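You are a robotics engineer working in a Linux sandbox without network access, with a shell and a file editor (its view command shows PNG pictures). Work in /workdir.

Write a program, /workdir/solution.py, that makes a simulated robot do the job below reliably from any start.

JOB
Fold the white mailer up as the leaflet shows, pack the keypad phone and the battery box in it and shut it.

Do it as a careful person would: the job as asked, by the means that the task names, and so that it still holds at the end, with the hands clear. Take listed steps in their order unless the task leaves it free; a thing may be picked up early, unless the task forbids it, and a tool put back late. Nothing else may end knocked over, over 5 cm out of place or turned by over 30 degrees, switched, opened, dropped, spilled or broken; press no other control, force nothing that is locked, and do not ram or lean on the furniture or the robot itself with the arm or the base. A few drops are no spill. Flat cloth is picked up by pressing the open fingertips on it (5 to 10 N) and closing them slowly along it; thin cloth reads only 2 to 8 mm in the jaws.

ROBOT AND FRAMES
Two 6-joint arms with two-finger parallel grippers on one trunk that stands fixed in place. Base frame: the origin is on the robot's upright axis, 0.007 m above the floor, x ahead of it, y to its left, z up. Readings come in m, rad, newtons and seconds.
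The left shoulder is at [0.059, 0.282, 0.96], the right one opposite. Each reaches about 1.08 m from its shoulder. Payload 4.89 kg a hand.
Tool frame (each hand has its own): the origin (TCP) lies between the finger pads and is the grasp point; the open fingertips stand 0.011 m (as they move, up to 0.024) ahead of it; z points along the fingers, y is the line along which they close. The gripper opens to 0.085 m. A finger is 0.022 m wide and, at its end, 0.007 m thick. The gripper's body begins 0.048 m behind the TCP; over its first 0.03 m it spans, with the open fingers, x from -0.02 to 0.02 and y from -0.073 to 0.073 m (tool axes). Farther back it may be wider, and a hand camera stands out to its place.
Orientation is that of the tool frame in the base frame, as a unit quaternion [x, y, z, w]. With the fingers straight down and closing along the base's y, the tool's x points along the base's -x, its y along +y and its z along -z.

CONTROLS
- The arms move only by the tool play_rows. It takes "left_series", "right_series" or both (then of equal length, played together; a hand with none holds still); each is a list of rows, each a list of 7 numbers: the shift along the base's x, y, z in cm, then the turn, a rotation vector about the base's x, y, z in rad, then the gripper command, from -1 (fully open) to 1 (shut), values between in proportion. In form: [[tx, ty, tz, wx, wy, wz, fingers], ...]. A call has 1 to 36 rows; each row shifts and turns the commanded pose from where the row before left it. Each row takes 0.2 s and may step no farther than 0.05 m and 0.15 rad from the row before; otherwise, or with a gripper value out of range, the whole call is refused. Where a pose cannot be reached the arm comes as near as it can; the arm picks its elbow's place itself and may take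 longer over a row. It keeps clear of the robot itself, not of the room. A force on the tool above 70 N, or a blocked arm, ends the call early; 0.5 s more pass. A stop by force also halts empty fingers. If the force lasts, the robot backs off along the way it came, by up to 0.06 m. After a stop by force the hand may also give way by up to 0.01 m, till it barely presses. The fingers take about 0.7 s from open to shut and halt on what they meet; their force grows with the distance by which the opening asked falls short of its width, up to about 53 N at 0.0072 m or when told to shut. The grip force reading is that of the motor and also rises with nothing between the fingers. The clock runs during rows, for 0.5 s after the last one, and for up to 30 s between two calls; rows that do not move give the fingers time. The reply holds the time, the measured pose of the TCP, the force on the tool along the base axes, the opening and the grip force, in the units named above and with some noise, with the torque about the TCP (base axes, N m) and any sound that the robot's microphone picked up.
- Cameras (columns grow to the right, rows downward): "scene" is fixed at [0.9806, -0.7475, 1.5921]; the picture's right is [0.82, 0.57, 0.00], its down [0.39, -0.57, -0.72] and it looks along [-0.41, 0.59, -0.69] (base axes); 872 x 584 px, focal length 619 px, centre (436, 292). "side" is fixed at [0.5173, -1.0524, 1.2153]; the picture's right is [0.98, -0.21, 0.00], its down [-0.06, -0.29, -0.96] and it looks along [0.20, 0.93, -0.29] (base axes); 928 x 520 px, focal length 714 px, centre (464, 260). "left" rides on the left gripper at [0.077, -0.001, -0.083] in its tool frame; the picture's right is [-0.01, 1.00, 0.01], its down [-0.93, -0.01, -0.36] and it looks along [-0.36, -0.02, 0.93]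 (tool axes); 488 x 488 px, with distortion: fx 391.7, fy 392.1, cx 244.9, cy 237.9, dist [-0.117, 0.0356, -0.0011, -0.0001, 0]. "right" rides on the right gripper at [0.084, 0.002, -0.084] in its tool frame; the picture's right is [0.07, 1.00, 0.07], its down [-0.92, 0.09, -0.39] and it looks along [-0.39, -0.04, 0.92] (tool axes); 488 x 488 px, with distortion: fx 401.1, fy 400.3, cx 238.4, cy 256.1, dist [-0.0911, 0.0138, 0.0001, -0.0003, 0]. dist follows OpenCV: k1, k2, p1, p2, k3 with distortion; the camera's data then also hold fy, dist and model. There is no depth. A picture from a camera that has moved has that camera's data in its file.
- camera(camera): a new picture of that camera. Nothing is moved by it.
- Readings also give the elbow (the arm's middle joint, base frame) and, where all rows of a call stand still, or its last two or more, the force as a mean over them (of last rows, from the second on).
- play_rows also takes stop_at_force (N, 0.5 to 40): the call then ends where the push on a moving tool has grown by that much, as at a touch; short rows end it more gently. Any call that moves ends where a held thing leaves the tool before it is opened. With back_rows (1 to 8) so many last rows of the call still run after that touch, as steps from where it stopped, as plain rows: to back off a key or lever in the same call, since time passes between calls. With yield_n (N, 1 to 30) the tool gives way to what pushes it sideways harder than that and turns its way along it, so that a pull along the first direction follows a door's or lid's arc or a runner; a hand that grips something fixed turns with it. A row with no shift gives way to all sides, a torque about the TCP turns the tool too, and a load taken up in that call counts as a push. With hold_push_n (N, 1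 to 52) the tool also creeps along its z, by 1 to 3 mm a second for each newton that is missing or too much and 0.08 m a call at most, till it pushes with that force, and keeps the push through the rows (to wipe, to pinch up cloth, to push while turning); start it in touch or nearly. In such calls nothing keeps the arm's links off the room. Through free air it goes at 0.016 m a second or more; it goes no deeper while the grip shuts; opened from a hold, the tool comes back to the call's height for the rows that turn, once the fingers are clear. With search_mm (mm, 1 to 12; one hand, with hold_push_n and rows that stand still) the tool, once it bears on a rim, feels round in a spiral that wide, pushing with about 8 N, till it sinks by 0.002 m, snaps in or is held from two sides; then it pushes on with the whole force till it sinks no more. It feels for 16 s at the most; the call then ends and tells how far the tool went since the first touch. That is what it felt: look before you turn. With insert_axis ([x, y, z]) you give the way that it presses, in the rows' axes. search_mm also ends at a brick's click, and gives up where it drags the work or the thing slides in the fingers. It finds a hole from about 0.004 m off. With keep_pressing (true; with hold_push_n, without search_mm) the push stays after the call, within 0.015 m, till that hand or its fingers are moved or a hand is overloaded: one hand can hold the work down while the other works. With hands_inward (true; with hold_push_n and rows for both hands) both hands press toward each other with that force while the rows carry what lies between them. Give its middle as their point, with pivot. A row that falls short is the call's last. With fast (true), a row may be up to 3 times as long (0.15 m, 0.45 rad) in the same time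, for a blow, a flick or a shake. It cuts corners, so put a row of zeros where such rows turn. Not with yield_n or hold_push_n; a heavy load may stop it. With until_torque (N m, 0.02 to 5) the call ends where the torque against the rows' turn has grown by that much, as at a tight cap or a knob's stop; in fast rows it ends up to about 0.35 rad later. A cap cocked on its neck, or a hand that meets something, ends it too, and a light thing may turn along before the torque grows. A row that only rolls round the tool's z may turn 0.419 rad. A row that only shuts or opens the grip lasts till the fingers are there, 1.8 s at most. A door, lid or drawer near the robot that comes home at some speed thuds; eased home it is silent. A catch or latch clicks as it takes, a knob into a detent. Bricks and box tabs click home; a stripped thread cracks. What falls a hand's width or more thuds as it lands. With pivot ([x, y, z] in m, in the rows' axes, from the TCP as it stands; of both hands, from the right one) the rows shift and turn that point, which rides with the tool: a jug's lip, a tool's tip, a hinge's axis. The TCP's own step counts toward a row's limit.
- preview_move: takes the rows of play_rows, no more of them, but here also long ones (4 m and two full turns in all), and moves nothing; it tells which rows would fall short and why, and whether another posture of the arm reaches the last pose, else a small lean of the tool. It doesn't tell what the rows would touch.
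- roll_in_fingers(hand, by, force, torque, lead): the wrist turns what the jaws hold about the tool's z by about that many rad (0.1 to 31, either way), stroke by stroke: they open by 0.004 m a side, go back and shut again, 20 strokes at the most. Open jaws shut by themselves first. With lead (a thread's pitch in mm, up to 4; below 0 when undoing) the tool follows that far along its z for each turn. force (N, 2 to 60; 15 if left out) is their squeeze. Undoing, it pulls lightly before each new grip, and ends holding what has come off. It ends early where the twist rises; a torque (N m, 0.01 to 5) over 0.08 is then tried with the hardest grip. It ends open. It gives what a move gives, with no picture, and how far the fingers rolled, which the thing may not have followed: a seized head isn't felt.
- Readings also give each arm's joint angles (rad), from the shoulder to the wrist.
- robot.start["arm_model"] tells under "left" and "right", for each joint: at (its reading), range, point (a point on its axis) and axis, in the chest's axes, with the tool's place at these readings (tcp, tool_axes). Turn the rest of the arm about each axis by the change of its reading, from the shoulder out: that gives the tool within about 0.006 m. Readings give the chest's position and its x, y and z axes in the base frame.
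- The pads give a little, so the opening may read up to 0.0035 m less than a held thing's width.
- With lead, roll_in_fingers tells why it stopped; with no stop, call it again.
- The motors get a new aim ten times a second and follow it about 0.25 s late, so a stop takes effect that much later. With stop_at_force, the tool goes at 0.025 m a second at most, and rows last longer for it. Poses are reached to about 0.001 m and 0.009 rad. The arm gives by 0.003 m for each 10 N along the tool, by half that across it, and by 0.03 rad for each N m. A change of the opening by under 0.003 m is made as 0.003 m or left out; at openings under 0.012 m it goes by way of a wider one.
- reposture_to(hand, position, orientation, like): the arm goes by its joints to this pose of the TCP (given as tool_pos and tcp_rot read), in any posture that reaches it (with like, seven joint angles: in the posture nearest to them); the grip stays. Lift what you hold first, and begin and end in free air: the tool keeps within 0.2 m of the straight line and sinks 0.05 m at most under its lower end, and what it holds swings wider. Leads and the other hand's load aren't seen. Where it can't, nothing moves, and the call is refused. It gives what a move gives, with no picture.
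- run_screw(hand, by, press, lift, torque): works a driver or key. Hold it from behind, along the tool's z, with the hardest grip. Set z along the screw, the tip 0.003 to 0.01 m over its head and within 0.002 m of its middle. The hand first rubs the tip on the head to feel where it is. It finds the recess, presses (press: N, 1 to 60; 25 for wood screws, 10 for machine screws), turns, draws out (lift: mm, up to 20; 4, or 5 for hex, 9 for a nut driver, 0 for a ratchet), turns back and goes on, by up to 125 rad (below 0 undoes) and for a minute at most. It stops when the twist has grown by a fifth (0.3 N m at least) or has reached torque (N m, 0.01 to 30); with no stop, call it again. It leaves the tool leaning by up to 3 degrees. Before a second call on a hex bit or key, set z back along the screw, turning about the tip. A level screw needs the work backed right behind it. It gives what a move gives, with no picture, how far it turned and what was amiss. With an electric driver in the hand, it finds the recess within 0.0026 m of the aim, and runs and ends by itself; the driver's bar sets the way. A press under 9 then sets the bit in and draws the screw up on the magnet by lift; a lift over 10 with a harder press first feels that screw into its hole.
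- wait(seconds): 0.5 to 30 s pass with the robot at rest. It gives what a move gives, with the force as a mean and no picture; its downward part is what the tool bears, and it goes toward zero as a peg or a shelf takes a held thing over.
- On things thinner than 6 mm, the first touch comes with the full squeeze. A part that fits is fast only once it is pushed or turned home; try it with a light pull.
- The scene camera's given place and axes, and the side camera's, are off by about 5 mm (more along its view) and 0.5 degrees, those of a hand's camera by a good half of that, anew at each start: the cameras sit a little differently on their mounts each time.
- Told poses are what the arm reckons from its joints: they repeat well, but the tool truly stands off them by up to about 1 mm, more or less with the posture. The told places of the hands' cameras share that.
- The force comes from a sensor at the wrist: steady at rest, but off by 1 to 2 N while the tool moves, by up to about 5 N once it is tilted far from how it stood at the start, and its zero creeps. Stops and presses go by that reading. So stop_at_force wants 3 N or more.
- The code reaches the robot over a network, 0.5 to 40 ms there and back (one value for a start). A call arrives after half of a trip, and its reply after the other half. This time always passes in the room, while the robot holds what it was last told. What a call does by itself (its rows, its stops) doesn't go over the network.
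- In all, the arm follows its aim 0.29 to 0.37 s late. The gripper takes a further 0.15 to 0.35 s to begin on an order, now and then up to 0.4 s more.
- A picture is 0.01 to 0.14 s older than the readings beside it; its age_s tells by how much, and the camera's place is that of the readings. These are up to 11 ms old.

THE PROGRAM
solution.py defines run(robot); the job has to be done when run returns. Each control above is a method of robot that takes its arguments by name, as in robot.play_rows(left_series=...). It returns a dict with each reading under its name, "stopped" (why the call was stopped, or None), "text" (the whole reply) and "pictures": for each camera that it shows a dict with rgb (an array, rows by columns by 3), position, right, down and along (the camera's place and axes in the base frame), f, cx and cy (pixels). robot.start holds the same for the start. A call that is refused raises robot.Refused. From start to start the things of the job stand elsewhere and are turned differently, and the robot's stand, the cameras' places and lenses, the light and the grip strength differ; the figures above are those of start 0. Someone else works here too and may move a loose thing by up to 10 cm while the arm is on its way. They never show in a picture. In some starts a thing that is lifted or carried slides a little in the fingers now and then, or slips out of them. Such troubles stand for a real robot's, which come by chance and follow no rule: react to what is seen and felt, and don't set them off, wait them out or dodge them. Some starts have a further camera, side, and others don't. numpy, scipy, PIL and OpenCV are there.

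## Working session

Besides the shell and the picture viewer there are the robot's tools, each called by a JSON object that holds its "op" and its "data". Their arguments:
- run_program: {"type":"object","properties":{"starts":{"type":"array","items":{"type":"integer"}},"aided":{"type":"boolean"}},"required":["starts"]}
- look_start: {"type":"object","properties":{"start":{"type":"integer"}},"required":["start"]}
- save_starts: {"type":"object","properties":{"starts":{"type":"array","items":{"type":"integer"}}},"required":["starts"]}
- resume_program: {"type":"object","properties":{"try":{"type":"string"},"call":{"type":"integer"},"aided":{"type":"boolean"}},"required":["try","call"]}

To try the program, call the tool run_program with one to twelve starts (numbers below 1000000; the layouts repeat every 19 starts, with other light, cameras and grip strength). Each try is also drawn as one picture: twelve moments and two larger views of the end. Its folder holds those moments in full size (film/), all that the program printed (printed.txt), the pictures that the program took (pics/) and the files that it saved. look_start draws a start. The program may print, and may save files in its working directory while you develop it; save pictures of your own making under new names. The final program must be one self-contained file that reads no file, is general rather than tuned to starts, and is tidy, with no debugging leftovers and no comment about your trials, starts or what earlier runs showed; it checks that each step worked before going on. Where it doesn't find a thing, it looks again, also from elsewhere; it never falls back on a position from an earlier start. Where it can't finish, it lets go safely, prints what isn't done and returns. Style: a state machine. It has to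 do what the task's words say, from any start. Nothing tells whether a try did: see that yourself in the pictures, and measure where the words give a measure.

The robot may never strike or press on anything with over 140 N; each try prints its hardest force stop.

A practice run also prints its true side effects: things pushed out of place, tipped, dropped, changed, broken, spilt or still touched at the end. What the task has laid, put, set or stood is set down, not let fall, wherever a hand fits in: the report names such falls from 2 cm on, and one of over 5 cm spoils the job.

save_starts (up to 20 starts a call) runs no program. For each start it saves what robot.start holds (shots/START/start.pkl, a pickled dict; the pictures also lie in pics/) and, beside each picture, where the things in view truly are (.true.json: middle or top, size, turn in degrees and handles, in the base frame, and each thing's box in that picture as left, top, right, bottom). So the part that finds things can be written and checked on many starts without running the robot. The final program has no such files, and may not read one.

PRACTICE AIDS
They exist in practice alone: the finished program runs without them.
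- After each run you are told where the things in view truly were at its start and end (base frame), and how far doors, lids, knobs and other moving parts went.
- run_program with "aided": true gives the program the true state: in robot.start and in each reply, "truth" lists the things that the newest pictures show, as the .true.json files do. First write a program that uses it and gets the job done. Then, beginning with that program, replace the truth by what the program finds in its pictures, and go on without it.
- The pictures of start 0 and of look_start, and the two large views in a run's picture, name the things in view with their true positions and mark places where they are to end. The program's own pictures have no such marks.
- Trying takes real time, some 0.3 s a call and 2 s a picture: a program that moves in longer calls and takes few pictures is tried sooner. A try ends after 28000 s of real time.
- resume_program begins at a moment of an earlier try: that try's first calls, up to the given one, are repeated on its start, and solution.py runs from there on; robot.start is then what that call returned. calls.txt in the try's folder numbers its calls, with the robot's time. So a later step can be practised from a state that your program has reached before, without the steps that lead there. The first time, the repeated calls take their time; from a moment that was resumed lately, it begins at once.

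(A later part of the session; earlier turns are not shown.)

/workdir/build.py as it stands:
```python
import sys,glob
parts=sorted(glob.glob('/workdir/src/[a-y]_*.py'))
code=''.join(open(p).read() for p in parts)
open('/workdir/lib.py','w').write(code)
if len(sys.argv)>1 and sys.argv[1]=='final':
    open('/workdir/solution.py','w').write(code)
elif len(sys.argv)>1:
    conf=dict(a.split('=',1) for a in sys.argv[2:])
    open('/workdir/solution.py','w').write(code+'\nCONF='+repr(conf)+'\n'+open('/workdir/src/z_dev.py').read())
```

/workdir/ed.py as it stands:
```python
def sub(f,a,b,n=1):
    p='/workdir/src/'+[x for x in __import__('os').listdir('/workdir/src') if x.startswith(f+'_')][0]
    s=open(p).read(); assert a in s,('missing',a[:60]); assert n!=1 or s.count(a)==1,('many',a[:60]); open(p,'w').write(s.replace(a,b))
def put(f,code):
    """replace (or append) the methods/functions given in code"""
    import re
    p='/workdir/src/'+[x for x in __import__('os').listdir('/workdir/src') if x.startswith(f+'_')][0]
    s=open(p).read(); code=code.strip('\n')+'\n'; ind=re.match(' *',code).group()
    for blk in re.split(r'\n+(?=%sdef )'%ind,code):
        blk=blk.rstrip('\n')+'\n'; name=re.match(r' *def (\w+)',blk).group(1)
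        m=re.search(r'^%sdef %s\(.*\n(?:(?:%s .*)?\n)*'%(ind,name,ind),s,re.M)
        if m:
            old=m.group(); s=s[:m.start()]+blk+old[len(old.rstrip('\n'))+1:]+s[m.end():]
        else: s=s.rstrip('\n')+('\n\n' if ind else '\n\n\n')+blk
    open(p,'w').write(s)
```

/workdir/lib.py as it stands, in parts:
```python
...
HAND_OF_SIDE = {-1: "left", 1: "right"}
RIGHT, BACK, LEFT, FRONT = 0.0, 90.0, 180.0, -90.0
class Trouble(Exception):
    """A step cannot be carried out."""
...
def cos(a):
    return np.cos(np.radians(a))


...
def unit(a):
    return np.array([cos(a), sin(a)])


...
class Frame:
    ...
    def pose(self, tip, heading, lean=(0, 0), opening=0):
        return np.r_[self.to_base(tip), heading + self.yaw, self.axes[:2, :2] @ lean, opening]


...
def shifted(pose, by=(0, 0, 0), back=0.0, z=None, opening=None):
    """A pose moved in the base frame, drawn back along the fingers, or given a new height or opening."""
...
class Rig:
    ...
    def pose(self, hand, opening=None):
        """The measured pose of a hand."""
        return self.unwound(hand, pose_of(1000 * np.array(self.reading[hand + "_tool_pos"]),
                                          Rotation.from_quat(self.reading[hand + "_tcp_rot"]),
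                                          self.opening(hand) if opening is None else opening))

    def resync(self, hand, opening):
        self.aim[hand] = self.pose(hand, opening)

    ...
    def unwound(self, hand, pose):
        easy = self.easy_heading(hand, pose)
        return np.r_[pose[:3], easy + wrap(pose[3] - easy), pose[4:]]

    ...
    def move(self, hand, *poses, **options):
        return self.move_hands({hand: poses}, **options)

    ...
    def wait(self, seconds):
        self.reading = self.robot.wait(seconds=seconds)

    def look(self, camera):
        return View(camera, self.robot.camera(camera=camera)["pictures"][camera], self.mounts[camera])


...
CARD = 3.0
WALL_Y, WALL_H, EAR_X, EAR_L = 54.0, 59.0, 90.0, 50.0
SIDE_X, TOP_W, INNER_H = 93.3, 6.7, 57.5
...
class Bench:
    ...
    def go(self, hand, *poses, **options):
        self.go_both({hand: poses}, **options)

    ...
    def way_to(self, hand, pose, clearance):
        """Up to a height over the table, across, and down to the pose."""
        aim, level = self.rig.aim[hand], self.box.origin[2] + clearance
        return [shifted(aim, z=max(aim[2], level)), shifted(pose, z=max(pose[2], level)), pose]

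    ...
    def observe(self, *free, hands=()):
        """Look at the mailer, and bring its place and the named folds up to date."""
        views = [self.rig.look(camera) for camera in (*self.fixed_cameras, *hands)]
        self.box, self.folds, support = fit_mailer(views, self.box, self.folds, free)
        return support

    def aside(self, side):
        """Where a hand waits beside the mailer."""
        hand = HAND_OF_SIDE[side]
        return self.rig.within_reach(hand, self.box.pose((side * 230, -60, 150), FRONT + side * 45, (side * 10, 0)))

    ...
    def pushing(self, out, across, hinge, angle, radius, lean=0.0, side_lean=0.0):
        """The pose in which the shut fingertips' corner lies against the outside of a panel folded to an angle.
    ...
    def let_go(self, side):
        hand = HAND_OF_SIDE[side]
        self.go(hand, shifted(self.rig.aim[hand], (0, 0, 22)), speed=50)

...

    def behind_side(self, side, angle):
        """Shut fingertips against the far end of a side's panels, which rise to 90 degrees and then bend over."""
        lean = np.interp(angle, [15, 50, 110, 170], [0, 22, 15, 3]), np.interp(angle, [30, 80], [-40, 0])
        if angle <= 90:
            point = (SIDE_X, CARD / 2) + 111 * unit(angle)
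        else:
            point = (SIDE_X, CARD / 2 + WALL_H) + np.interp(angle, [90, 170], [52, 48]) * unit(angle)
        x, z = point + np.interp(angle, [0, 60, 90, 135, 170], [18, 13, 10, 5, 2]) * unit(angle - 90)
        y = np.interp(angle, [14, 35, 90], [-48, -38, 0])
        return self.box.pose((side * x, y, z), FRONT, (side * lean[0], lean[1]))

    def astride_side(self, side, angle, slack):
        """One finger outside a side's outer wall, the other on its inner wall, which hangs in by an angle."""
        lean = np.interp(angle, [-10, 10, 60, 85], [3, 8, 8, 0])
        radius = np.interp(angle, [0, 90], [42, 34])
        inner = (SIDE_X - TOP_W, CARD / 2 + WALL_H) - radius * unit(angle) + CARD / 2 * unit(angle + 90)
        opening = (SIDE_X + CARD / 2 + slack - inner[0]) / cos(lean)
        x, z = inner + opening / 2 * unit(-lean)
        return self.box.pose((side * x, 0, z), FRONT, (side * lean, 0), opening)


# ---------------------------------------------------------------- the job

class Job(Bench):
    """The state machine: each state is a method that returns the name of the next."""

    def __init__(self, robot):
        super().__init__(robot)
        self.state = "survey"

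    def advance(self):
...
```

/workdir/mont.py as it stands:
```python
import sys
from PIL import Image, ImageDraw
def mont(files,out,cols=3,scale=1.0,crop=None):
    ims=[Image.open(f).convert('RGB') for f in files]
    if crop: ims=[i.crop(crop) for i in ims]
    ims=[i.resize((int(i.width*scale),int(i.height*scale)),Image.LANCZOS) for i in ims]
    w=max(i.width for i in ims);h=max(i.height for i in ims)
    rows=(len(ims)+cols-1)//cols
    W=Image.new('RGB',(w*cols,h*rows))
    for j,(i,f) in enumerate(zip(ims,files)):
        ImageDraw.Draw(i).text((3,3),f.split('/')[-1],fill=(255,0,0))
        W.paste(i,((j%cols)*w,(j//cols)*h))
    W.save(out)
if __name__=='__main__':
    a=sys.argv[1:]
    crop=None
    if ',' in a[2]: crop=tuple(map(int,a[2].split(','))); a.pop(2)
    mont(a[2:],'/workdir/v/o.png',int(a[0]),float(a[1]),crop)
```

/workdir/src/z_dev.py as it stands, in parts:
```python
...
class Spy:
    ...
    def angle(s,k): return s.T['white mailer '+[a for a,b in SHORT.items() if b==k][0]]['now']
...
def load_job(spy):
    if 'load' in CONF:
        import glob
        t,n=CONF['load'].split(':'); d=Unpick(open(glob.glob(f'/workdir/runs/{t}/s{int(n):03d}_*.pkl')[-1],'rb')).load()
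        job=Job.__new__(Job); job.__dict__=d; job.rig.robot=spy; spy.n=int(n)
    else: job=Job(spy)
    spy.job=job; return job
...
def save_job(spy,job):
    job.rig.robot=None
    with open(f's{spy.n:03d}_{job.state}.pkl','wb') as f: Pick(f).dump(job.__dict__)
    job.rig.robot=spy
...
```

{"op": "resume_program", "data": {"try": "029_start15", "call": 129, "aided": true}}

```text
start 15: the program ran to its end; ended at 280 s after 9 calls; force stops 0; side effects: mailer is still touched; picture: runs/030_start15/film.png
truly, at the start (base frame, m): white mailer middle [0.719, 0.017, 0.75], turned 120.0 degrees; keypad phone middle [0.768, -0.261, 0.757], turned 57.0 degrees; white mailer inside top [0.715, 0.015, 0.751], turned 120.0 degrees; battery box middle [0.491, 0.265, 0.757], turned -75.0 degrees; white mailer right inner wall middle [0.625, 0.18, 0.75], turned to 0.0 degrees (shut 90.0, open 0.0); white mailer right wall top middle [0.641, 0.152, 0.75], turned to 0.0 degrees (shut 90.0, open 0.0); white mailer right outer wall middle [0.658, 0.124, 0.75], turned to -0.0 degrees (shut 90.0, open 0.0); white mailer right front ear middle [0.734, 0.157, 0.75], turned to -0.0 degrees (shut 90.0, open 0.0); white mailer right back ear middle [0.591, 0.075, 0.75], turned to 0.0 degrees (shut 90.0, open 0.0); white mailer tuck flap middle [0.507, -0.104, 0.75], turned to -0.0 degrees (shut 90.0, open 0.0); white mailer left lid wing middle [0.626, -0.155, 0.75], turned to 0.0 degrees (shut 90.0, open 0.0); white mailer lid middle [0.575, -0.065, 0.75], turned to -0.0 degrees (shut 90.0, open 0.0); white mailer right lid wing middle [0.523, 0.025, 0.75], turned to 0.0 degrees (shut 90.0, open 0.0); white mailer left back ear middle [0.704, -0.122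, 0.75], turned to 0.0 degrees (shut 90.0, open 0.0); white mailer back wall middle [0.646, -0.024, 0.75], turned to -0.0 degrees (shut 90.0, open 0.0); white mailer front wall middle [0.791, 0.058, 0.75], turned to 0.0 degrees (shut 90.0, open 0.0)
truly, at the end (base frame, m): white mailer middle [0.492, -0.093, 0.75], turned -59.0 degrees; keypad phone middle [0.768, -0.261, 0.757], turned 57.0 degrees; white mailer inside top [0.495, -0.091, 0.751], turned -59.0 degrees; battery box middle [0.491, 0.265, 0.757], turned -75.0 degrees; white mailer right front ear middle [0.507, -0.186, 0.781], turned to 94.4 degrees (shut 90.0, open 0.0); white mailer right back ear middle [0.567, -0.152, 0.781], turned to 92.3 degrees (shut 90.0, open 0.0); white mailer front wall middle [0.441, -0.123, 0.779], turned to 81.3 degrees (shut 90.0, open 0.0); white mailer back wall middle [0.542, -0.063, 0.779], turned to 81.4 degrees (shut 90.0, open 0.0); white mailer right outer wall middle [0.554, -0.199, 0.75], turned to 0.1 degrees (shut 90.0, open 0.0); white mailer right wall top middle [0.571, -0.227, 0.75], turned to -0.4 degrees (shut 90.0, open 0.0); white mailer lid middle [0.552, -0.057, 0.86], turned to 1.2 degrees (shut 90.0, open 0.0); white mailer right lid wing middle [0.604, -0.146, 0.861], turned to 0.2 degrees (shut 90.0, open 0.0); white mailer left front ear middle [0.415, -0.032, 0.781], turned to 87.5 degrees (shut 90.0, open 0.0); white mailer left back ear middle [0.475, 0.003, 0.781], turned to 87.5 degrees (shut 90.0, open 0.0); white mailer right inner wall middle [0.588, -0.255, 0.75], turned to 0.4 degrees (shut 90.0, open 0.0); white mailer left inner wall middle [0.439, -0.004, 0.812], turned to 69.0 degrees (shut 90.0, open 0.0)
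truly, parts that move: white mailer right inner wall turns from 90 (shut) to 0 (open) degrees: 0 at the start, 0 to 0.4 on the way, 0.4 at the end; white mailer right wall top turns from 90 (shut) to 0 (open) degrees: 0 at the start, -0.4 to 0 on the way, -0.4 at the end; white mailer right outer wall turns from 90 (shut) to 0 (open) degrees: -0 at the start, -0 to 0.1 on the way, 0.1 at the end; white mailer right front ear turns from 90 (shut) to 0 (open) degrees: -0 at the start, -0 to 94.4 on the way, 94.4 at the end; white mailer right back ear turns from 90 (shut) to 0 (open) degrees: 0 at the start, 0 to 92.4 on the way, 92.3 at the end; white mailer tuck flap turns from 90 (shut) to 0 (open) degrees: -0 at the start, -0 to -0 on the way, -0 at the end; white mailer left lid wing turns from 90 (shut) to 0 (open) degrees: 0 at the start, 0 to 0.1 on the way, 0.1 at the end; white mailer lid turns from 90 (shut) to 0 (open) degrees: -0 at the start, -0 to 1.2 on the way, 1.2 at the end
```

```bash
cd /workdir && ./lg; python3 mont.py 1 1.5 runs/029*/pics/172_left.png
```

```text
/workdir/runs/030_start15
begin 15:48:42
#130 t270 experiment L(-88,0,26) e(0,0,4) F(-5,0,10) w9 rF(0,2,4) box(2,1,2 0/0) F=81 B=81 lfe=90 rfe=94 lbe=90 rbe=92 lo=90 lt=62 li=118
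18.9
#131 t271 experiment L(-88,0,26) e(0,0,8) F(-8,-1,20) w9 rF(0,2,4)
19.9
#132 t272 experiment L(-88,1,25) e(0,1,11) F(-7,-2,27) w9 rF(0,2,3) lt=62 li=117
19.3
#133 t273 experiment L(-88,1,22) e(0,1,11) F(-10,-2,28) w9 rF(-1,2,3) lt=63 li=117
20.0
#134 t274 experiment L(-88,1,18) e(0,1,12) F(-8,-3,27) w9 rF(-1,2,3) lt=64 li=116
20.2
#135 t275 experiment L(-88,1,18) e(0,1,-1) F(0,-1,0) w9 rF(-1,1,4)
#136 t278 experiment L(-88,0,18) e(0,0,0) F(1,0,0) w30 rF(-1,1,4) lfe=89 lbe=89 lo=89 lt=62 li=104
#137 t280 experiment L(-230,-61,150) e(0,-1,0) F(0,-1,0) rF(-1,1,4) box(1,1,2 0/0) L=1 lfe=88 lbe=88 li=69
real 20 15:49:02
```

View /workdir/v/o.png

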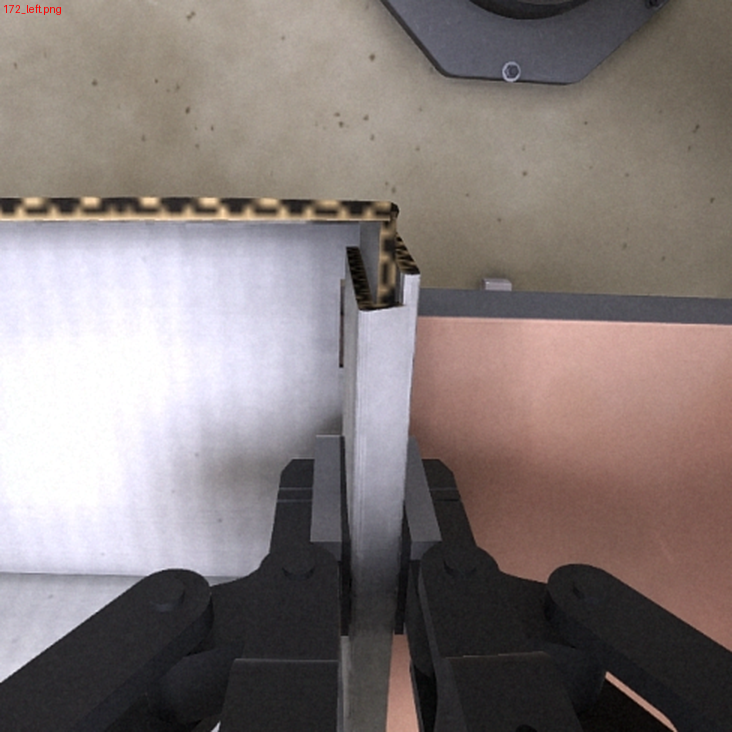

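```bash
cd /workdir; cat > /tmp/e.py <<'E'
from ed import *
sub('f','radius = np.interp(angle, [0, 90], [42, 34])','radius = np.interp(angle, [0, 65, 80, 90], [36, 36, 40, 46])')
E
PYTHONPATH=. python3 /tmp/e.py; cat > exp.py <<'E'
def experiment(spy):
    j=load_job(spy); side=j.side; hand=HAND_OF_SIDE[side]; rig=j.rig; spy.n=119
    rig.reading=spy.start; rig.aim['left']=rig.unwound(hand,j.behind_side(side,170))
    P=lambda x,z:j.box.pose((side*x,0,z),FRONT,(side*3,0))
    j.go(hand,P(50,63),P(74,62),speed=40)
    j.go(hand,P(74,56),speed=40)
    j.go(hand,P(74,50),speed=40)
    rig.wait(4)
    j.go(hand,P(74,58),P(50,58),P(50,64),speed=40)
    j.go(hand,j.astride_side(side,-6,6),speed=30,still=2)
    for aa in ((10,30,50,65),(75,),(83,),(90,)):
        rig.move(hand,*[j.astride_side(side,a,4*(a<20)) for a in aa],speed=35,still=1)
    rig.move(hand,shifted(rig.aim[hand],(0,0,-4)),still=1)
    rig.look(hand)
    rig.move(hand,shifted(rig.aim[hand],opening=30),still=3)
    j.go(hand,shifted(rig.aim[hand],(0,0,70)));rig.look(hand)
E
python3 build.py dev load=027_start15:114 exp=exp.py
```

```text
(no output)
```

{"op": "resume_program", "data": {"try": "028_start15", "call": 119, "aided": true}}

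```text
start 15: the program ran to its end; ended at 277 s after 15 calls; force stops 0; side effects: mailer is still touched; picture: runs/031_start15/film.png
truly, at the start (base frame, m): white mailer middle [0.719, 0.017, 0.75], turned 120.0 degrees; keypad phone middle [0.768, -0.261, 0.757], turned 57.0 degrees; white mailer inside top [0.715, 0.015, 0.751], turned 120.0 degrees; battery box middle [0.491, 0.265, 0.757], turned -75.0 degrees; white mailer right inner wall middle [0.625, 0.18, 0.75], turned to 0.0 degrees (shut 90.0, open 0.0); white mailer right wall top middle [0.641, 0.152, 0.75], turned to 0.0 degrees (shut 90.0, open 0.0); white mailer right outer wall middle [0.658, 0.124, 0.75], turned to -0.0 degrees (shut 90.0, open 0.0); white mailer right front ear middle [0.734, 0.157, 0.75], turned to -0.0 degrees (shut 90.0, open 0.0); white mailer right back ear middle [0.591, 0.075, 0.75], turned to 0.0 degrees (shut 90.0, open 0.0); white mailer tuck flap middle [0.507, -0.104, 0.75], turned to -0.0 degrees (shut 90.0, open 0.0); white mailer left lid wing middle [0.626, -0.155, 0.75], turned to 0.0 degrees (shut 90.0, open 0.0); white mailer lid middle [0.575, -0.065, 0.75], turned to -0.0 degrees (shut 90.0, open 0.0); white mailer right lid wing middle [0.523, 0.025, 0.75], turned to 0.0 degrees (shut 90.0, open 0.0); white mailer left back ear middle [0.704, -0.122, 0.75], turned to 0.0 degrees (shut 90.0, open 0.0); white mailer back wall middle [0.646, -0.024, 0.75], turned to -0.0 degrees (shut 90.0, open 0.0); white mailer front wall middle [0.791, 0.058, 0.75], turned to 0.0 degrees (shut 90.0, open 0.0)
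truly, at the end (base frame, m): white mailer middle [0.492, -0.093, 0.75], turned -59.0 degrees; keypad phone middle [0.768, -0.261, 0.757], turned 57.0 degrees; white mailer inside top [0.495, -0.091, 0.751], turned -59.0 degrees; battery box middle [0.491, 0.265, 0.757], turned -75.0 degrees; white mailer left inner wall middle [0.433, 0.005, 0.822], turned to 40.4 degrees (shut 90.0, open 0.0); white mailer right front ear middle [0.508, -0.186, 0.78], turned to 94.4 degrees (shut 90.0, open 0.0); white mailer right back ear middle [0.566, -0.152, 0.781], turned to 92.4 degrees (shut 90.0, open 0.0); white mailer left lid wing middle [0.495, 0.03, 0.861], turned to 0.1 degrees (shut 90.0, open 0.0); white mailer front wall middle [0.443, -0.122, 0.779], turned to 83.9 degrees (shut 90.0, open 0.0); white mailer back wall middle [0.541, -0.064, 0.779], turned to 83.5 degrees (shut 90.0, open 0.0); white mailer left wall top middle [0.423, 0.022, 0.797], turned to 42.7 degrees (shut 90.0, open 0.0); white mailer right outer wall middle [0.555, -0.199, 0.75], turned to 0.0 degrees (shut 90.0, open 0.0); white mailer left back ear middle [0.473, 0.004, 0.781], turned to 83.4 degrees (shut 90.0, open 0.0); white mailer left front ear middle [0.415, -0.031, 0.78], turned to 82.7 degrees (shut 90.0, open 0.0); white mailer left outer wall middle [0.434, 0.004, 0.772], turned to 47.0 degrees (shut 90.0, open 0.0); white mailer lid middle [0.548, -0.059, 0.861], turned to 0.9 degrees (shut 90.0, open 0.0)
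truly, parts that move: white mailer right inner wall turns from 90 (shut) to 0 (open) degrees: 0 at the start, 0 to 0.4 on the way, 0.4 at the end; white mailer right wall top turns from 90 (shut) to 0 (open) degrees: 0 at the start, -0.4 to 0 on the way, -0.4 at the end; white mailer right outer wall turns from 90 (shut) to 0 (open) degrees: -0 at the start, -0 to -0 on the way, 0 at the end; white mailer right front ear turns from 90 (shut) to 0 (open) degrees: -0 at the start, -0 to 94.4 on the way, 94.4 at the end; white mailer right back ear turns from 90 (shut) to 0 (open) degrees: 0 at the start, 0 to 92.4 on the way, 92.4 at the end; white mailer tuck flap turns from 90 (shut) to 0 (open) degrees: -0 at the start, -0 to -0 on the way, -0 at the end; white mailer left lid wing turns from 90 (shut) to 0 (open) degrees: 0 at the start, 0 to 0.1 on the way, 0.1 at the end; white mailer lid turns from 90 (shut) to 0 (open) degrees: -0 at the start, -0 to 1.2 on the way, 0.9 at the end
```

```bash
cd /workdir && ./lg
```

```text
/workdir/runs/031_start15
begin 15:50:36
#120 t255 experiment L(-73,1,64) e(1,1,2) F(3,-1,6) rF(-2,0,41) box(0,0,2 0/0) F=80 B=78 L=1 lfe=94 rfe=94 lbe=87 rbe=92 lo=82 lt=80 li=15
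#121 t256 experiment L(-72,1,61) e(2,1,5) F(1,-1,12) rF(-2,0,40) lo=83 lt=73 li=33
#122 t257 experiment L(-72,1,57) e(2,1,7) F(2,-2,16) rF(-2,1,40) lfe=95 lbe=88 lo=86 lt=54 li=66
#123 t261 wait lF(5,-2,8) rF(-3,0,41) F=81 B=79 lfe=90 lo=87 lt=60 li=75
#124 t263 experiment L(-50,0,64) e(0,0,0) F(0,-1,1) rF(-2,1,41) lbe=88 lo=71 lt=56 li=53
#125 t265 experiment L(-76,0,65) e(0,0,1) F(-1,-1,0) w50 rF(-3,0,41) B=80 lbe=78 lo=36 lt=60 li=59
#126 t268 experiment L(-79,1,36) e(3,1,9) F(3,-1,18) w34 rF(-2,1,40) F=83 B=84 lfe=110 lbe=110 lo=50 lt=58 li=63
#127 t269 experiment L(-81,1,34) e(4,1,11) F(5,-1,22) w34 rF(-3,1,41) lfe=108 lbe=108 lt=56 li=64
#128 t271 experiment L(-88,1,27) e(0,1,8) F(-7,0,19) w35 rF(-2,1,40) lfe=91 lbe=91 lo=42 lt=68 li=53
#129 t272 experiment L(-91,1,24) e(-1,1,10) F(-10,-1,24) w35 rF(-2,1,40) F=84 lfe=86 lbe=86 lo=39 lt=77 li=44
#130 t273 experiment L(-91,1,24) e(-1,1,14) F(-9,-2,34) w35 rF(-2,1,40) B=84 lfe=87 lbe=87 lt=80 li=41
#132 t276 experiment L(-89,2,26) e(0,0,0) F(-2,-2,6) w35 rF(-2,-1,6) box(1,1,2 0/0) B=84 lfe=82 lbe=83 lo=39 lt=70 li=50 stopped in row 3 (left hand): the held thing left the tool; the commanded pose is now the measured one
#133 t277 experiment L(-89,2,95) e(1,0,-1) F(-1,-1,0) w35 rF(-2,1,4) lo=47 lt=43 li=40
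real 42 15:51:18
```

```bash
cd /workdir; cat > exp.py <<'E'
def experiment(spy):
    j=load_job(spy); side=j.side; hand=HAND_OF_SIDE[side]; rig=j.rig; spy.n=127
    rig.reading=spy.start; rig.resync('left',13); rig.resync('right',0)
    rig.move('right',shifted(rig.aim['right'],(0,0,-10)),speed=30)
    P=lambda y,z,l,w:j.box.pose((side*(94.8-w/2),y,z),FRONT,(0,-l),w)
    rig.move(hand,P(12,28,35,13),speed=30,still=1)
    for z,w in ((22,13),(18,13),(18,10),(14,10),(10,10),(6,10),(2,10)):
        rig.move(hand,P(12,z,35,w),speed=30,still=1); print(rig.reading['left_grasp_force'])
    rig.look('side')
    rig.move(hand,P(12,14,35,10),still=1)
    rig.move(hand,shifted(rig.aim[hand],opening=30),still=3)
    rig.move(hand,shifted(rig.aim[hand],(0,0,70)));rig.look(hand)
E
python3 build.py dev load=027_start15:114 exp=exp.py
```

```text
(no output)
```

{"op": "resume_program", "data": {"try": "029_start15", "call": 127, "aided": true}}

```text
start 15: the program ran to its end; ended at 283 s after 14 calls; force stops 0; side effects: mailer is still touched; picture: runs/032_start15/film.png
truly, at the start (base frame, m): white mailer middle [0.719, 0.017, 0.75], turned 120.0 degrees; keypad phone middle [0.768, -0.261, 0.757], turned 57.0 degrees; white mailer inside top [0.715, 0.015, 0.751], turned 120.0 degrees; battery box middle [0.491, 0.265, 0.757], turned -75.0 degrees; white mailer right inner wall middle [0.625, 0.18, 0.75], turned to 0.0 degrees (shut 90.0, open 0.0); white mailer right wall top middle [0.641, 0.152, 0.75], turned to 0.0 degrees (shut 90.0, open 0.0); white mailer right outer wall middle [0.658, 0.124, 0.75], turned to -0.0 degrees (shut 90.0, open 0.0); white mailer right front ear middle [0.734, 0.157, 0.75], turned to -0.0 degrees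 (shut 90.0, open 0.0); white mailer right back ear middle [0.591, 0.075, 0.75], turned to 0.0 degrees (shut 90.0, open 0.0); white mailer tuck flap middle [0.507, -0.104, 0.75], turned to -0.0 degrees (shut 90.0, open 0.0); white mailer left lid wing middle [0.626, -0.155, 0.75], turned to 0.0 degrees (shut 90.0, open 0.0); white mailer lid middle [0.575, -0.065, 0.75], turned to -0.0 degrees (shut 90.0, open 0.0); white mailer right lid wing middle [0.523, 0.025, 0.75], turned to 0.0 degrees (shut 90.0, open 0.0); white mailer left back ear middle [0.704, -0.122, 0.75], turned to 0.0 degrees (shut 90.0, open 0.0); white mailer back wall middle [0.646, -0.024, 0.75], turned to -0.0 degrees (shut 90.0, open 0.0); white mailer front wall middle [0.791, 0.058, 0.75], turned to 0.0 degrees (shut 90.0, open 0.0)
truly, at the end (base frame, m): white mailer middle [0.492, -0.089, 0.75], turned -60.0 degrees; keypad phone middle [0.768, -0.261, 0.757], turned 57.0 degrees; white mailer inside top [0.495, -0.087, 0.751], turned -60.0 degrees; battery box middle [0.491, 0.265, 0.757], turned -75.0 degrees; white mailer left inner wall middle [0.44, 0.0, 0.812], turned to 70.3 degrees (shut 90.0, open 0.0); white mailer right front ear middle [0.506, -0.183, 0.781], turned to 94.2 degrees (shut 90.0, open 0.0); white mailer right back ear middle [0.566, -0.149, 0.781], turned to 92.2 degrees (shut 90.0, open 0.0); white mailer left wall top middle [0.426, 0.024, 0.799], turned to 40.3 degrees (shut 90.0, open 0.0); white mailer front wall middle [0.441, -0.118, 0.779], turned to 81.6 degrees (shut 90.0, open 0.0); white mailer left front ear middle [0.416, -0.028, 0.781], turned to 88.3 degrees (shut 90.0, open 0.0); white mailer left lid wing middle [0.5, 0.036, 0.861], turned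 to 0.1 degrees (shut 90.0, open 0.0); white mailer right outer wall middle [0.553, -0.196, 0.75], turned to 0.6 degrees (shut 90.0, open 0.0); white mailer left back ear middle [0.476, 0.007, 0.781], turned to 88.3 degrees (shut 90.0, open 0.0); white mailer back wall middle [0.542, -0.06, 0.779], turned to 81.5 degrees (shut 90.0, open 0.0); white mailer left outer wall middle [0.436, 0.008, 0.773], turned to 51.0 degrees (shut 90.0, open 0.0); white mailer right wall top middle [0.57, -0.224, 0.751], turned to -0.4 degrees (shut 90.0, open 0.0)
truly, parts that move: white mailer right inner wall turns from 90 (shut) to 0 (open) degrees: 0 at the start, 0 to 0 on the way, 0 at the end; white mailer right wall top turns from 90 (shut) to 0 (open) degrees: 0 at the start, -0.4 to 0 on the way, -0.4 at the end; white mailer right outer wall turns from 90 (shut) to 0 (open) degrees: -0 at the start, -0 to 0.6 on the way, 0.6 at the end; white mailer right front ear turns from 90 (shut) to 0 (open) degrees: -0 at the start, -0 to 94.4 on the way, 94.2 at the end; white mailer right back ear turns from 90 (shut) to 0 (open) degrees: 0 at the start, 0 to 92.4 on the way, 92.2 at the end; white mailer tuck flap turns from 90 (shut) to 0 (open) degrees: -0 at the start, -0 to -0 on the way, -0 at the end; white mailer left lid wing turns from 90 (shut) to 0 (open) degrees: 0 at the start, 0 to 0.1 on the way, 0.1 at the end; white mailer lid turns from 90 (shut) to 0 (open) degrees: -0 at the start, -0 to -0 on the way, -0 at the end
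```

```bash
cd /workdir && ./lg
```

```text
/workdir/runs/032_start15
begin 15:52:26
#128 t267 experiment R(38,-5,6) e(0,0,9) F(-5,-5,32) box(1,1,2 0/0) F=80 B=80 lfe=89 rfe=94 lbe=90 rbe=92 lo=90 lt=62 li=110
#129 t269 experiment L(-88,11,27) e(0,0,0) F(-1,0,-2) w12 rF(-2,1,4) box(0,3,2 -1/0) lt=60 li=115 stopped in row 5 (left hand): the held thing left the tool; the commanded pose is now the measured one
#130 t270 experiment L(-88,11,24) e(1,-1,2) F(-3,-2,0) w12 B=81
2.0
#131 t271 experiment L(-88,12,19) e(0,0,1) F(-2,0,0) w12 li=116
1.2
#132 t274 experiment L(-90,12,18) e(0,0,0) F(-2,-1,-2) w10 lfe=90 lo=90 lt=61 li=118
2.0
#133 t275 experiment L(-89,12,17) e(0,0,3) F(-3,-1,1) w10
2.6
#134 t276 experiment L(-90,12,13) e(0,0,3) F(-4,-1,3) w10
2.6
#135 t277 experiment L(-90,12,12) e(0,0,6) F(-6,-1,11) w10 F=81 B=81 lt=63 li=117
2.5
#136 t278 experiment L(-89,11,11) e(0,-1,9) F(-8,0,19) w10 lt=66 li=114
3.5
#138 t280 experiment L(-90,11,14) e(0,-1,0) F(-1,-1,-4) w10 rF(-2,1,5) box(0,3,3 -1/1) ro=1 lt=65 li=115
#139 t282 experiment L(-90,12,15) e(0,0,1) F(-1,-1,-1) w30 box(-2,3,2 -1/0) lfe=89 lo=89 lt=62 li=104
#140 t283 experiment L(-90,12,85) e(0,0,1) F(-2,-1,-2) w30 box(-3,3,2 -1/0) lfe=88 lbe=88 lo=51 lt=40 li=70
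real 32 15:52:58
```

```bash
cd /workdir; cat > /tmp/e.py <<'E'
from ed import *
put('f','''
    def behind_side(self, side, angle):
        """Shut fingertips against the far end of a side's panels, which rise to 90 degrees and then bend over."""
        lean = np.interp(angle, [15, 50, 110, 170], [0, 20, 15, 5])
        if angle <= 90:
            point = (SIDE_X, CARD / 2) + 111 * unit(angle)
        else:
            point = (SIDE_X, CARD / 2 + WALL_H) + np.interp(angle, [90, 170], [52, 48]) * unit(angle)
        x, z = point + np.interp(angle, [0, 60, 90, 135, 170], [18, 13, 10, 8, 7]) * unit(angle - 90)
        y = np.interp(angle, [14, 35, 90], [-48, -38, 10])
        return self.box.pose((side * x, y, z), FRONT, (side * lean, np.interp(angle, [30, 80], [-40, -35])))

    def astride_side(self, side, angle, slack):
        """One finger outside a side's outer wall, the other on its inner wall, which hangs in by an angle."""
        lean = np.interp(angle, [-10, 10, 60, 85], [4, 8, 8, 0])
        inner = (SIDE_X - TOP_W, CARD / 2 + WALL_H) - 42 * unit(angle) + CARD / 2 * unit(angle + 90)
        opening = (SIDE_X + CARD / 2 + slack - inner[0]) / cos(lean)
        x, z = inner + opening / 2 * unit(-lean)
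        return self.box.pose((side * x, 12, z + 5), FRONT, (side * lean, -35), opening)

    def grip_front(self, side):
        """Take the front wall by its upper edge and keep it upright."""
        hand = HAND_OF_SIDE[side]

        def at(y, z, opening):
            return self.box.pose((side * 45, y, z), FRONT + side * 90, (side * 12, 0), opening)

        self.go(hand, *self.way_to(hand, at(-WALL_Y - 6, 75, 32), 80), still=1)
        self.go(hand, at(-WALL_Y - 4, 30, 32), at(-WALL_Y, 30, 14), at(-WALL_Y, 30, 0), speed=80, still=3)
''')
E
PYTHONPATH=. python3 /tmp/e.py; cat > exp.py <<'E'
def experiment(spy):
    j=load_job(spy); side=j.side; hand=HAND_OF_SIDE[side]; rig=j.rig
    j.let_go(-side); j.grip_front(-side)
    W=lambda x,y:j.box.pose((side*x,y,122),FRONT,(side*40,0))
    j.go(hand,W(175,95)); j.go(hand,W(112,95),W(112,52),speed=70,still=8); j.go(hand,W(112,95),W(190,95),speed=120)
    way=[j.behind_side(side,a) for a in range(-2,91,10)]
    j.go(hand,*j.way_to(hand,shifted(way[0],j.box.axes@(0,-35,0)),75))
    j.go(hand,*way,speed=100)
    j.go(hand,*[j.behind_side(side,a) for a in range(100,171,10)],speed=60)
    j.go(hand,j.astride_side(side,-10,6),speed=25,still=2)
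    for aa in ((10,30,50),(65,),(75,),(83,),(90,)):
        rig.move(hand,*[j.astride_side(side,a,4*(a<20)) for a in aa],speed=35,still=1)
    for z in (18,14,10,6,2,-2):
        rig.move(hand,shifted(j.astride_side(side,90,0),z=j.box.origin[2]+z),speed=30,still=1); print(rig.reading['left_grasp_force'])
    rig.move(hand,shifted(j.astride_side(side,90,0),z=j.box.origin[2]+12),still=1)
    rig.move(hand,shifted(rig.aim[hand],opening=30),still=3)
    rig.move(hand,shifted(rig.aim[hand],(0,0,70)),j.aside(side));rig.look('scene')
    save_job(spy,j)
E
python3 build.py dev load=027_start15:114 exp=exp.py
```

```text
(no output)
```

{"op": "resume_program", "data": {"try": "027_start15", "call": 114, "aided": true}}

```text
start 15: the program ran to its end; ended at 291 s after 25 calls; force stops 0; side effects: mailer front is still touched; mailer hangs over the edge; picture: runs/033_start15/film.png
truly, at the start (base frame, m): white mailer middle [0.719, 0.017, 0.75], turned 120.0 degrees; keypad phone middle [0.768, -0.261, 0.757], turned 57.0 degrees; white mailer inside top [0.715, 0.015, 0.751], turned 120.0 degrees; battery box middle [0.491, 0.265, 0.757], turned -75.0 degrees; white mailer right inner wall middle [0.625, 0.18, 0.75], turned to 0.0 degrees (shut 90.0, open 0.0); white mailer right wall top middle [0.641, 0.152, 0.75], turned to 0.0 degrees (shut 90.0, open 0.0); white mailer right outer wall middle [0.658, 0.124, 0.75], turned to -0.0 degrees (shut 90.0, open 0.0); white mailer right front ear middle [0.734, 0.157, 0.75], turned to -0.0 degrees (shut 90.0, open 0.0); white mailer right back ear middle [0.591, 0.075, 0.75], turned to 0.0 degrees (shut 90.0, open 0.0); white mailer tuck flap middle [0.507, -0.104, 0.75], turned to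 -0.0 degrees (shut 90.0, open 0.0); white mailer left lid wing middle [0.626, -0.155, 0.75], turned to 0.0 degrees (shut 90.0, open 0.0); white mailer lid middle [0.575, -0.065, 0.75], turned to -0.0 degrees (shut 90.0, open 0.0); white mailer right lid wing middle [0.523, 0.025, 0.75], turned to 0.0 degrees (shut 90.0, open 0.0); white mailer left back ear middle [0.704, -0.122, 0.75], turned to 0.0 degrees (shut 90.0, open 0.0); white mailer back wall middle [0.646, -0.024, 0.75], turned to -0.0 degrees (shut 90.0, open 0.0); white mailer front wall middle [0.791, 0.058, 0.75], turned to 0.0 degrees (shut 90.0, open 0.0)
truly, at the end (base frame, m): white mailer middle [0.491, -0.093, 0.75], turned -59.0 degrees; keypad phone middle [0.768, -0.261, 0.757], turned 57.0 degrees; white mailer inside top [0.495, -0.091, 0.752], turned -59.0 degrees; battery box middle [0.491, 0.265, 0.757], turned -75.0 degrees; white mailer right front ear middle [0.511, -0.184, 0.779], turned to 94.3 degrees (shut 90.0, open 0.0); white mailer front wall middle [0.445, -0.121, 0.78], turned to 89.7 degrees (shut 90.0, open 0.0); white mailer right back ear middle [0.566, -0.152, 0.781], turned to 92.3 degrees (shut 90.0, open 0.0); white mailer right outer wall middle [0.555, -0.198, 0.75], turned to 0.4 degrees (shut 90.0, open 0.0); white mailer back wall middle [0.54, -0.063, 0.779], turned to 83.4 degrees (shut 90.0, open 0.0); white mailer right wall top middle [0.572, -0.227, 0.751], turned to -0.4 degrees (shut 90.0, open 0.0); white mailer left front ear middle [0.419, -0.031, 0.779], turned to 89.5 degrees (shut 90.0, open 0.0); white mailer lid middle [0.548, -0.059, 0.861], turned to 0.9 degrees (shut 90.0, open 0.0); white mailer right lid wing middle [0.602, -0.147, 0.861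], turned to 0.2 degrees (shut 90.0, open 0.0); white mailer left inner wall middle [0.447, -0.019, 0.782], turned to 106.8 degrees (shut 90.0, open 0.0); white mailer left wall top middle [0.445, -0.016, 0.81], turned to 72.1 degrees (shut 90.0, open 0.0); white mailer left outer wall middle [0.443, -0.013, 0.78], turned to 89.8 degrees (shut 90.0, open 0.0)
truly, parts that move: white mailer right inner wall turns from 90 (shut) to 0 (open) degrees: 0 at the start, 0 to 0.4 on the way, 0.4 at the end; white mailer right wall top turns from 90 (shut) to 0 (open) degrees: 0 at the start, -0.4 to 0 on the way, -0.4 at the end; white mailer right outer wall turns from 90 (shut) to 0 (open) degrees: -0 at the start, -0 to 0.4 on the way, 0.4 at the end; white mailer right front ear turns from 90 (shut) to 0 (open) degrees: -0 at the start, -0 to 94.4 on the way, 94.3 at the end; white mailer right back ear turns from 90 (shut) to 0 (open) degrees: 0 at the start, 0 to 92.4 on the way, 92.3 at the end; white mailer tuck flap turns from 90 (shut) to 0 (open) degrees: -0 at the start, -0 to 0.5 on the way, 0.5 at the end; white mailer left lid wing turns from 90 (shut) to 0 (open) degrees: 0 at the start, 0 to 4.5 on the way, 1.4 at the end; white mailer lid turns from 90 (shut) to 0 (open) degrees: -0 at the start, -0 to 3.4 on the way, 0.9 at the end
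```

```bash
cd /workdir && ./lg
```

```text
/workdir/runs/033_start15 s139_roll_side
begin 15:55:59
#115 t243 let_go R(36,-8,14) e(0,1,0) F(-1,0,-1) box(0,0,2 0/0) F=80 B=77 L=1 lfe=94 rfe=94 lbe=92 rbe=92
#116 t245 grip_front R(45,-59,75) e(0,1,0) F(-1,0,1) w32
#117 t248 grip_front R(45,-54,29) e(0,0,-1) F(0,0,-1) w3 box(0,0,2 0/0) F=90
#118 t250 experiment L(-174,96,122) e(1,1,0) F(-3,-3,0)
#119 t255 experiment L(-112,52,122) e(0,0,0) F(-3,0,1) box(0,0,3 0/1) F=91 B=92 L=3 lw=4
#120 t257 experiment L(-189,94,122) e(1,-1,0) F(-3,-2,0) box(0,0,2 0/0) F=90 B=84 L=1 lw=1
#121 t260 experiment L(-203,-83,-20) e(0,0,1) F(-2,-1,-2)
#122 t264 experiment L(-107,8,112) e(0,0,0) F(-4,-2,-2) box(1,1,2 0/0) B=82 lo=82 lt=7 li=6
#123 t267 experiment L(-47,10,76) e(0,0,0) F(-3,-1,-1) lo=90 lt=69 li=13
#124 t269 experiment L(-73,12,73) e(1,0,1) F(-1,-1,0) w56 box(0,0,2 0/0) lo=85 lt=79 li=10
#125 t271 experiment L(-76,12,33) e(1,0,2) F(-3,-1,1) w36 B=83 lbe=95 lo=90 lt=86 li=53
#126 t273 experiment L(-81,12,28) e(0,0,2) F(-3,0,1) w28 lbe=91 lo=89 lt=88 li=67
#127 t275 experiment L(-84,12,25) e(0,0,1) F(-1,-2,-2) w21 lfe=89 lbe=89 lt=89 li=75
#128 t277 experiment L(-86,12,26) e(1,0,2) F(1,-1,1) w18 lt=79 li=90
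#129 t278 experiment L(-89,12,27) e(1,0,3) F(0,-2,4) w11 lt=70 li=108
#130 t280 experiment L(-89,12,23) e(1,0,5) F(-1,-2,9) w11
7.8
#131 t281 experiment L(-89,12,19) e(1,0,5) F(0,-1,8) w11 li=108
7.2
#132 t282 experiment L(-89,12,14) e(1,0,4) F(-1,-2,7) w11 lo=90
6.8
#133 t283 experiment L(-89,12,12) e(1,0,6) F(-4,0,12) w11
5.8
#134 t284 experiment L(-89,12,11) e(1,0,9) F(-4,0,20) w11
5.9
#135 t285 experiment L(-89,11,10) e(1,-1,12) F(-6,0,28) w11
5.8
#136 t286 experiment L(-90,12,12) e(0,0,0) F(-2,-2,-3) w10 box(1,1,3 0/0) lt=71 li=109
#137 t288 experiment L(-89,12,13) e(1,0,1) F(-2,-1,-2) w30 box(0,0,2 0/0) lt=72 li=107
#138 t291 experiment L(-229,-60,150) e(1,0,0) F(0,0,0)
real 94 15:57:32
```

```bash
cd /workdir; cat > exp.py <<'E'
def experiment(spy):
    j=load_job(spy); side=j.side; hand=HAND_OF_SIDE[side]; rig=j.rig; spy.n=128
    rig.reading=spy.start; rig.aim['left']=rig.unwound(hand,j.astride_side(side,83,0))
    P=lambda z,w:shifted(j.astride_side(side,90,0),z=j.box.origin[2]+z,opening=w)
    for z in (24,18,14,10,6,2,-2):
        rig.move(hand,P(z,6),speed=30,still=1); print(rig.reading['left_grasp_force'],rig.opening(hand))
    rig.look(hand)
    rig.move(hand,P(12,6),still=1)
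    rig.move(hand,shifted(rig.aim[hand],opening=30),still=3)
    rig.move(hand,shifted(rig.aim[hand],(0,0,70)),j.aside(side));rig.look('scene')
    save_job(spy,j)
E
python3 build.py dev load=033_start15:139 exp=exp.py
```

```text
(no output)
```

{"op": "resume_program", "data": {"try": "033_start15", "call": 128, "aided": true}}

```text
start 15: the program ran to its end; ended at 291 s after 12 calls; force stops 0; side effects: mailer front is still touched; mailer hangs over the edge; picture: runs/034_start15/film.png
truly, at the start (base frame, m): white mailer middle [0.719, 0.017, 0.75], turned 120.0 degrees; keypad phone middle [0.768, -0.261, 0.757], turned 57.0 degrees; white mailer inside top [0.715, 0.015, 0.751], turned 120.0 degrees; battery box middle [0.491, 0.265, 0.757], turned -75.0 degrees; white mailer right inner wall middle [0.625, 0.18, 0.75], turned to 0.0 degrees (shut 90.0, open 0.0); white mailer right wall top middle [0.641, 0.152, 0.75], turned to 0.0 degrees (shut 90.0, open 0.0); white mailer right outer wall middle [0.658, 0.124, 0.75], turned to -0.0 degrees (shut 90.0, open 0.0); white mailer right front ear middle [0.734, 0.157, 0.75], turned to -0.0 degrees (shut 90.0, open 0.0); white mailer right back ear middle [0.591, 0.075, 0.75], turned to 0.0 degrees (shut 90.0, open 0.0); white mailer tuck flap middle [0.507, -0.104, 0.75], turned to -0.0 degrees (shut 90.0, open 0.0); white mailer left lid wing middle [0.626, -0.155, 0.75], turned to 0.0 degrees (shut 90.0, open 0.0); white mailer lid middle [0.575, -0.065, 0.75], turned to -0.0 degrees (shut 90.0, open 0.0); white mailer right lid wing middle [0.523, 0.025, 0.75], turned to 0.0 degrees (shut 90.0, open 0.0); white mailer left back ear middle [0.704, -0.122, 0.75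], turned to 0.0 degrees (shut 90.0, open 0.0); white mailer back wall middle [0.646, -0.024, 0.75], turned to -0.0 degrees (shut 90.0, open 0.0); white mailer front wall middle [0.791, 0.058, 0.75], turned to 0.0 degrees (shut 90.0, open 0.0)
truly, at the end (base frame, m): white mailer middle [0.491, -0.093, 0.75], turned -59.0 degrees; keypad phone middle [0.768, -0.261, 0.757], turned 57.0 degrees; white mailer inside top [0.494, -0.091, 0.752], turned -59.0 degrees; battery box middle [0.491, 0.265, 0.757], turned -75.0 degrees; white mailer right front ear middle [0.511, -0.184, 0.779], turned to 94.3 degrees (shut 90.0, open 0.0); white mailer front wall middle [0.445, -0.121, 0.78], turned to 89.9 degrees (shut 90.0, open 0.0); white mailer right back ear middle [0.564, -0.153, 0.779], turned to 92.3 degrees (shut 90.0, open 0.0); white mailer right outer wall middle [0.554, -0.198, 0.751], turned to 0.4 degrees (shut 90.0, open 0.0); white mailer back wall middle [0.538, -0.064, 0.78], turned to 87.8 degrees (shut 90.0, open 0.0); white mailer right wall top middle [0.571, -0.226, 0.751], turned to -0.4 degrees (shut 90.0, open 0.0); white mailer lid middle [0.541, -0.063, 0.861], turned to 0.8 degrees (shut 90.0, open 0.0); white mailer right lid wing middle [0.594, -0.152, 0.862], turned to 0.2 degrees (shut 90.0, open 0.0); white mailer left front ear middle [0.419, -0.031, 0.778], turned to 89.5 degrees (shut 90.0, open 0.0); white mailer left inner wall middle [0.446, -0.019, 0.781], turned to 96.0 degrees (shut 90.0, open 0.0); white mailer left wall top middle [0.445, -0.016, 0.81], turned to 83.3 degrees (shut 90.0, open 0.0); white mailer left outer wall middle [0.443, -0.013, 0.78], turned to 89.5 degrees (shut 90.0, open 0.0)
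truly, parts that move: white mailer right inner wall turns from 90 (shut) to 0 (open) degrees: 0 at the start, 0 to 0.4 on the way, 0.4 at the end; white mailer right wall top turns from 90 (shut) to 0 (open) degrees: 0 at the start, -0.4 to 0 on the way, -0.4 at the end; white mailer right outer wall turns from 90 (shut) to 0 (open) degrees: -0 at the start, -0 to 0.4 on the way, 0.4 at the end; white mailer right front ear turns from 90 (shut) to 0 (open) degrees: -0 at the start, -0 to 94.4 on the way, 94.3 at the end; white mailer right back ear turns from 90 (shut) to 0 (open) degrees: 0 at the start, 0 to 92.4 on the way, 92.3 at the end; white mailer tuck flap turns from 90 (shut) to 0 (open) degrees: -0 at the start, -0 to 0.5 on the way, 0.5 at the end; white mailer left lid wing turns from 90 (shut) to 0 (open) degrees: 0 at the start, 0 to 4.5 on the way, 1.4 at the end; white mailer lid turns from 90 (shut) to 0 (open) degrees: -0 at the start, -0 to 3.4 on the way, 0.8 at the end
```

```bash
cd /workdir && ./lg
```

```text
/workdir/runs/034_start15 s140_roll_side
begin 15:59:53
#129 t278 experiment L(-89,12,26) e(1,0,2) F(-2,-1,3) w9 box(1,1,2 0/0) F=90 B=84 L=1 lfe=90 rfe=94 lbe=90 rbe=92 lo=90 lt=71 li=109 lw=1
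27.7 9.2
#130 t280 experiment L(-89,12,26) e(1,0,8) F(-6,0,18) w9
28.3 9.2
#131 t281 experiment L(-89,12,26) e(1,0,12) F(-7,0,25) w10 box(2,1,2 0/0) lt=71 li=109
28.6 9.700000000000001
#132 t282 experiment L(-89,12,25) e(1,0,15) F(-7,-1,32) w10 B=84 lt=80 li=100 heard: click, click
29.7 9.700000000000001
#133 t283 experiment L(-89,12,23) e(1,0,17) F(-8,-1,37) w10 B=87 lt=82 li=99
29.1 9.700000000000001
#134 t284 experiment L(-89,12,18) e(1,0,16) F(-8,0,37) w10 lt=83 li=98
29.0 9.700000000000001
#135 t285 experiment L(-89,12,15) e(1,0,17) F(-9,-1,37) w10 lt=84 li=96
29.3 9.700000000000001
#137 t286 experiment L(-89,12,15) e(1,0,3) F(-2,-1,3) w10 box(1,0,2 0/0)
#138 t288 experiment L(-89,12,13) e(1,0,1) F(-2,-1,-2) w30 box(0,0,2 0/0) lt=83
#139 t291 experiment L(-229,-60,151) e(1,0,1) F(0,-1,0)
real 35 16:00:28
```

```bash
cd /workdir
cat > /tmp/e.py <<'E'
from ed import *
put('f','''
    def press_on(self, hand, *poses, **options):
        """Follow poses along which card may slip between the fingers, which the robot takes for a loss."""
        poses = list(poses)
        for _ in range(6):
            if self.rig.move(hand, *poses, **options):
                return
            if "left the tool" not in str(self.rig.reading["stopped"]):
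                break
            passed = np.argmin([np.linalg.norm(pose[:3] - self.rig.aim[hand][:3]) for pose in poses])
            poses = poses[min(passed + 1, len(poses) - 1):]
        raise Trouble("a hand did not get through: " + str(self.rig.reading["stopped"] or "out of reach"))

    def release(self, side, opening=30, lift=50):
        """Open the fingers that grip a wall, and draw them off it."""
        hand = HAND_OF_SIDE[side]
        self.press_on(hand, shifted(self.rig.aim[hand], opening=opening), still=2)
        self.press_on(hand, shifted(self.rig.aim[hand], (0, 0, lift)), speed=120)

    def before_lid(self, side, angle):
        """Shut fingertips against the inside of the lid, which leans back from upright by an angle."""
        return self.pushing(FRONT, side * 20, (-WALL_Y - 2, WALL_H + CARD / 2), 90 + angle, 88, 20 - 0.4 * angle, side * 8)
''')
put('g','''
    def roll_side(self):
        rig, side = self.rig, self.side
        hand, helper = HAND_OF_SIDE[side], HAND_OF_SIDE[-side]
        first = self.folds["inner", -side] < 45
        if first:
            self.let_go(-side)
        self.grip_front(-side)
        if first:
            def by_wing(x, y):
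                return self.box.pose((side * x, y, 122), FRONT, (side * 40, 0))

            self.go(hand, by_wing(175, 95))
            self.go(hand, by_wing(112, 95), by_wing(112, 52), speed=90, still=6)
            self.go(hand, by_wing(112, 95), by_wing(190, 95), speed=140)
        way = [self.behind_side(side, angle) for angle in range(-2, 171, 9)]
        self.go(hand, *self.way_to(hand, shifted(way[0], self.box.axes @ (0, -35, 0)), 75))
        self.go(hand, *way, speed=100)
        self.go(hand, self.astride_side(side, -10, 6), speed=25, still=2)
        way = [self.astride_side(side, angle, 4 * (angle < 20)) for angle in (10, 30, 50, 65, 75, 83, 90)]
        pinch = shifted(way[-1], opening=6)
        self.press_on(hand, *way[:-1], pinch, speed=30, still=2)
        self.press_on(hand, shifted(pinch, z=self.box.origin[2] - 10), speed=20, still=2)
        self.folds.update({(panel, side): 90.0 for panel in ("outer", "top", "inner")}, front=89, back=88)
        if first:
            self.release(-side)
            way = [self.before_lid(-side, angle) for angle in range(-12, 49, 12)]
            self.go(helper, shifted(way[0], self.box.axes @ (0, -40, 0)), still=2)
            self.go(helper, *way, speed=90, still=10)
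            self.go(helper, *way[::-1], self.aside(-side), speed=160)
            self.folds["lid"] = -20
        self.press_on(hand, shifted(pinch, z=self.box.origin[2] + 11), speed=60)
        self.release(side, lift=70)
        if first:
            self.side = -side
            return "roll_side"
        self.go(hand, self.aside(side))
        return "slide_box"

    def slide_box(self):
        hand = HAND_OF_SIDE[-self.side]
        shift = self.box.axes @ (0, 70, 0)
        self.go(hand, shifted(self.rig.aim[hand], shift), speed=80)
        self.box.origin += shift
        self.release(-self.side)
        self.go(hand, self.aside(-self.side))
        print(self.observe("front", "back", "lid"), self.folds["lid"])
        return "pack"
''')
E
PYTHONPATH=. python3 /tmp/e.py; python3 build.py dev load=027_start15:114 until=pack
```

```text
(no output)
```

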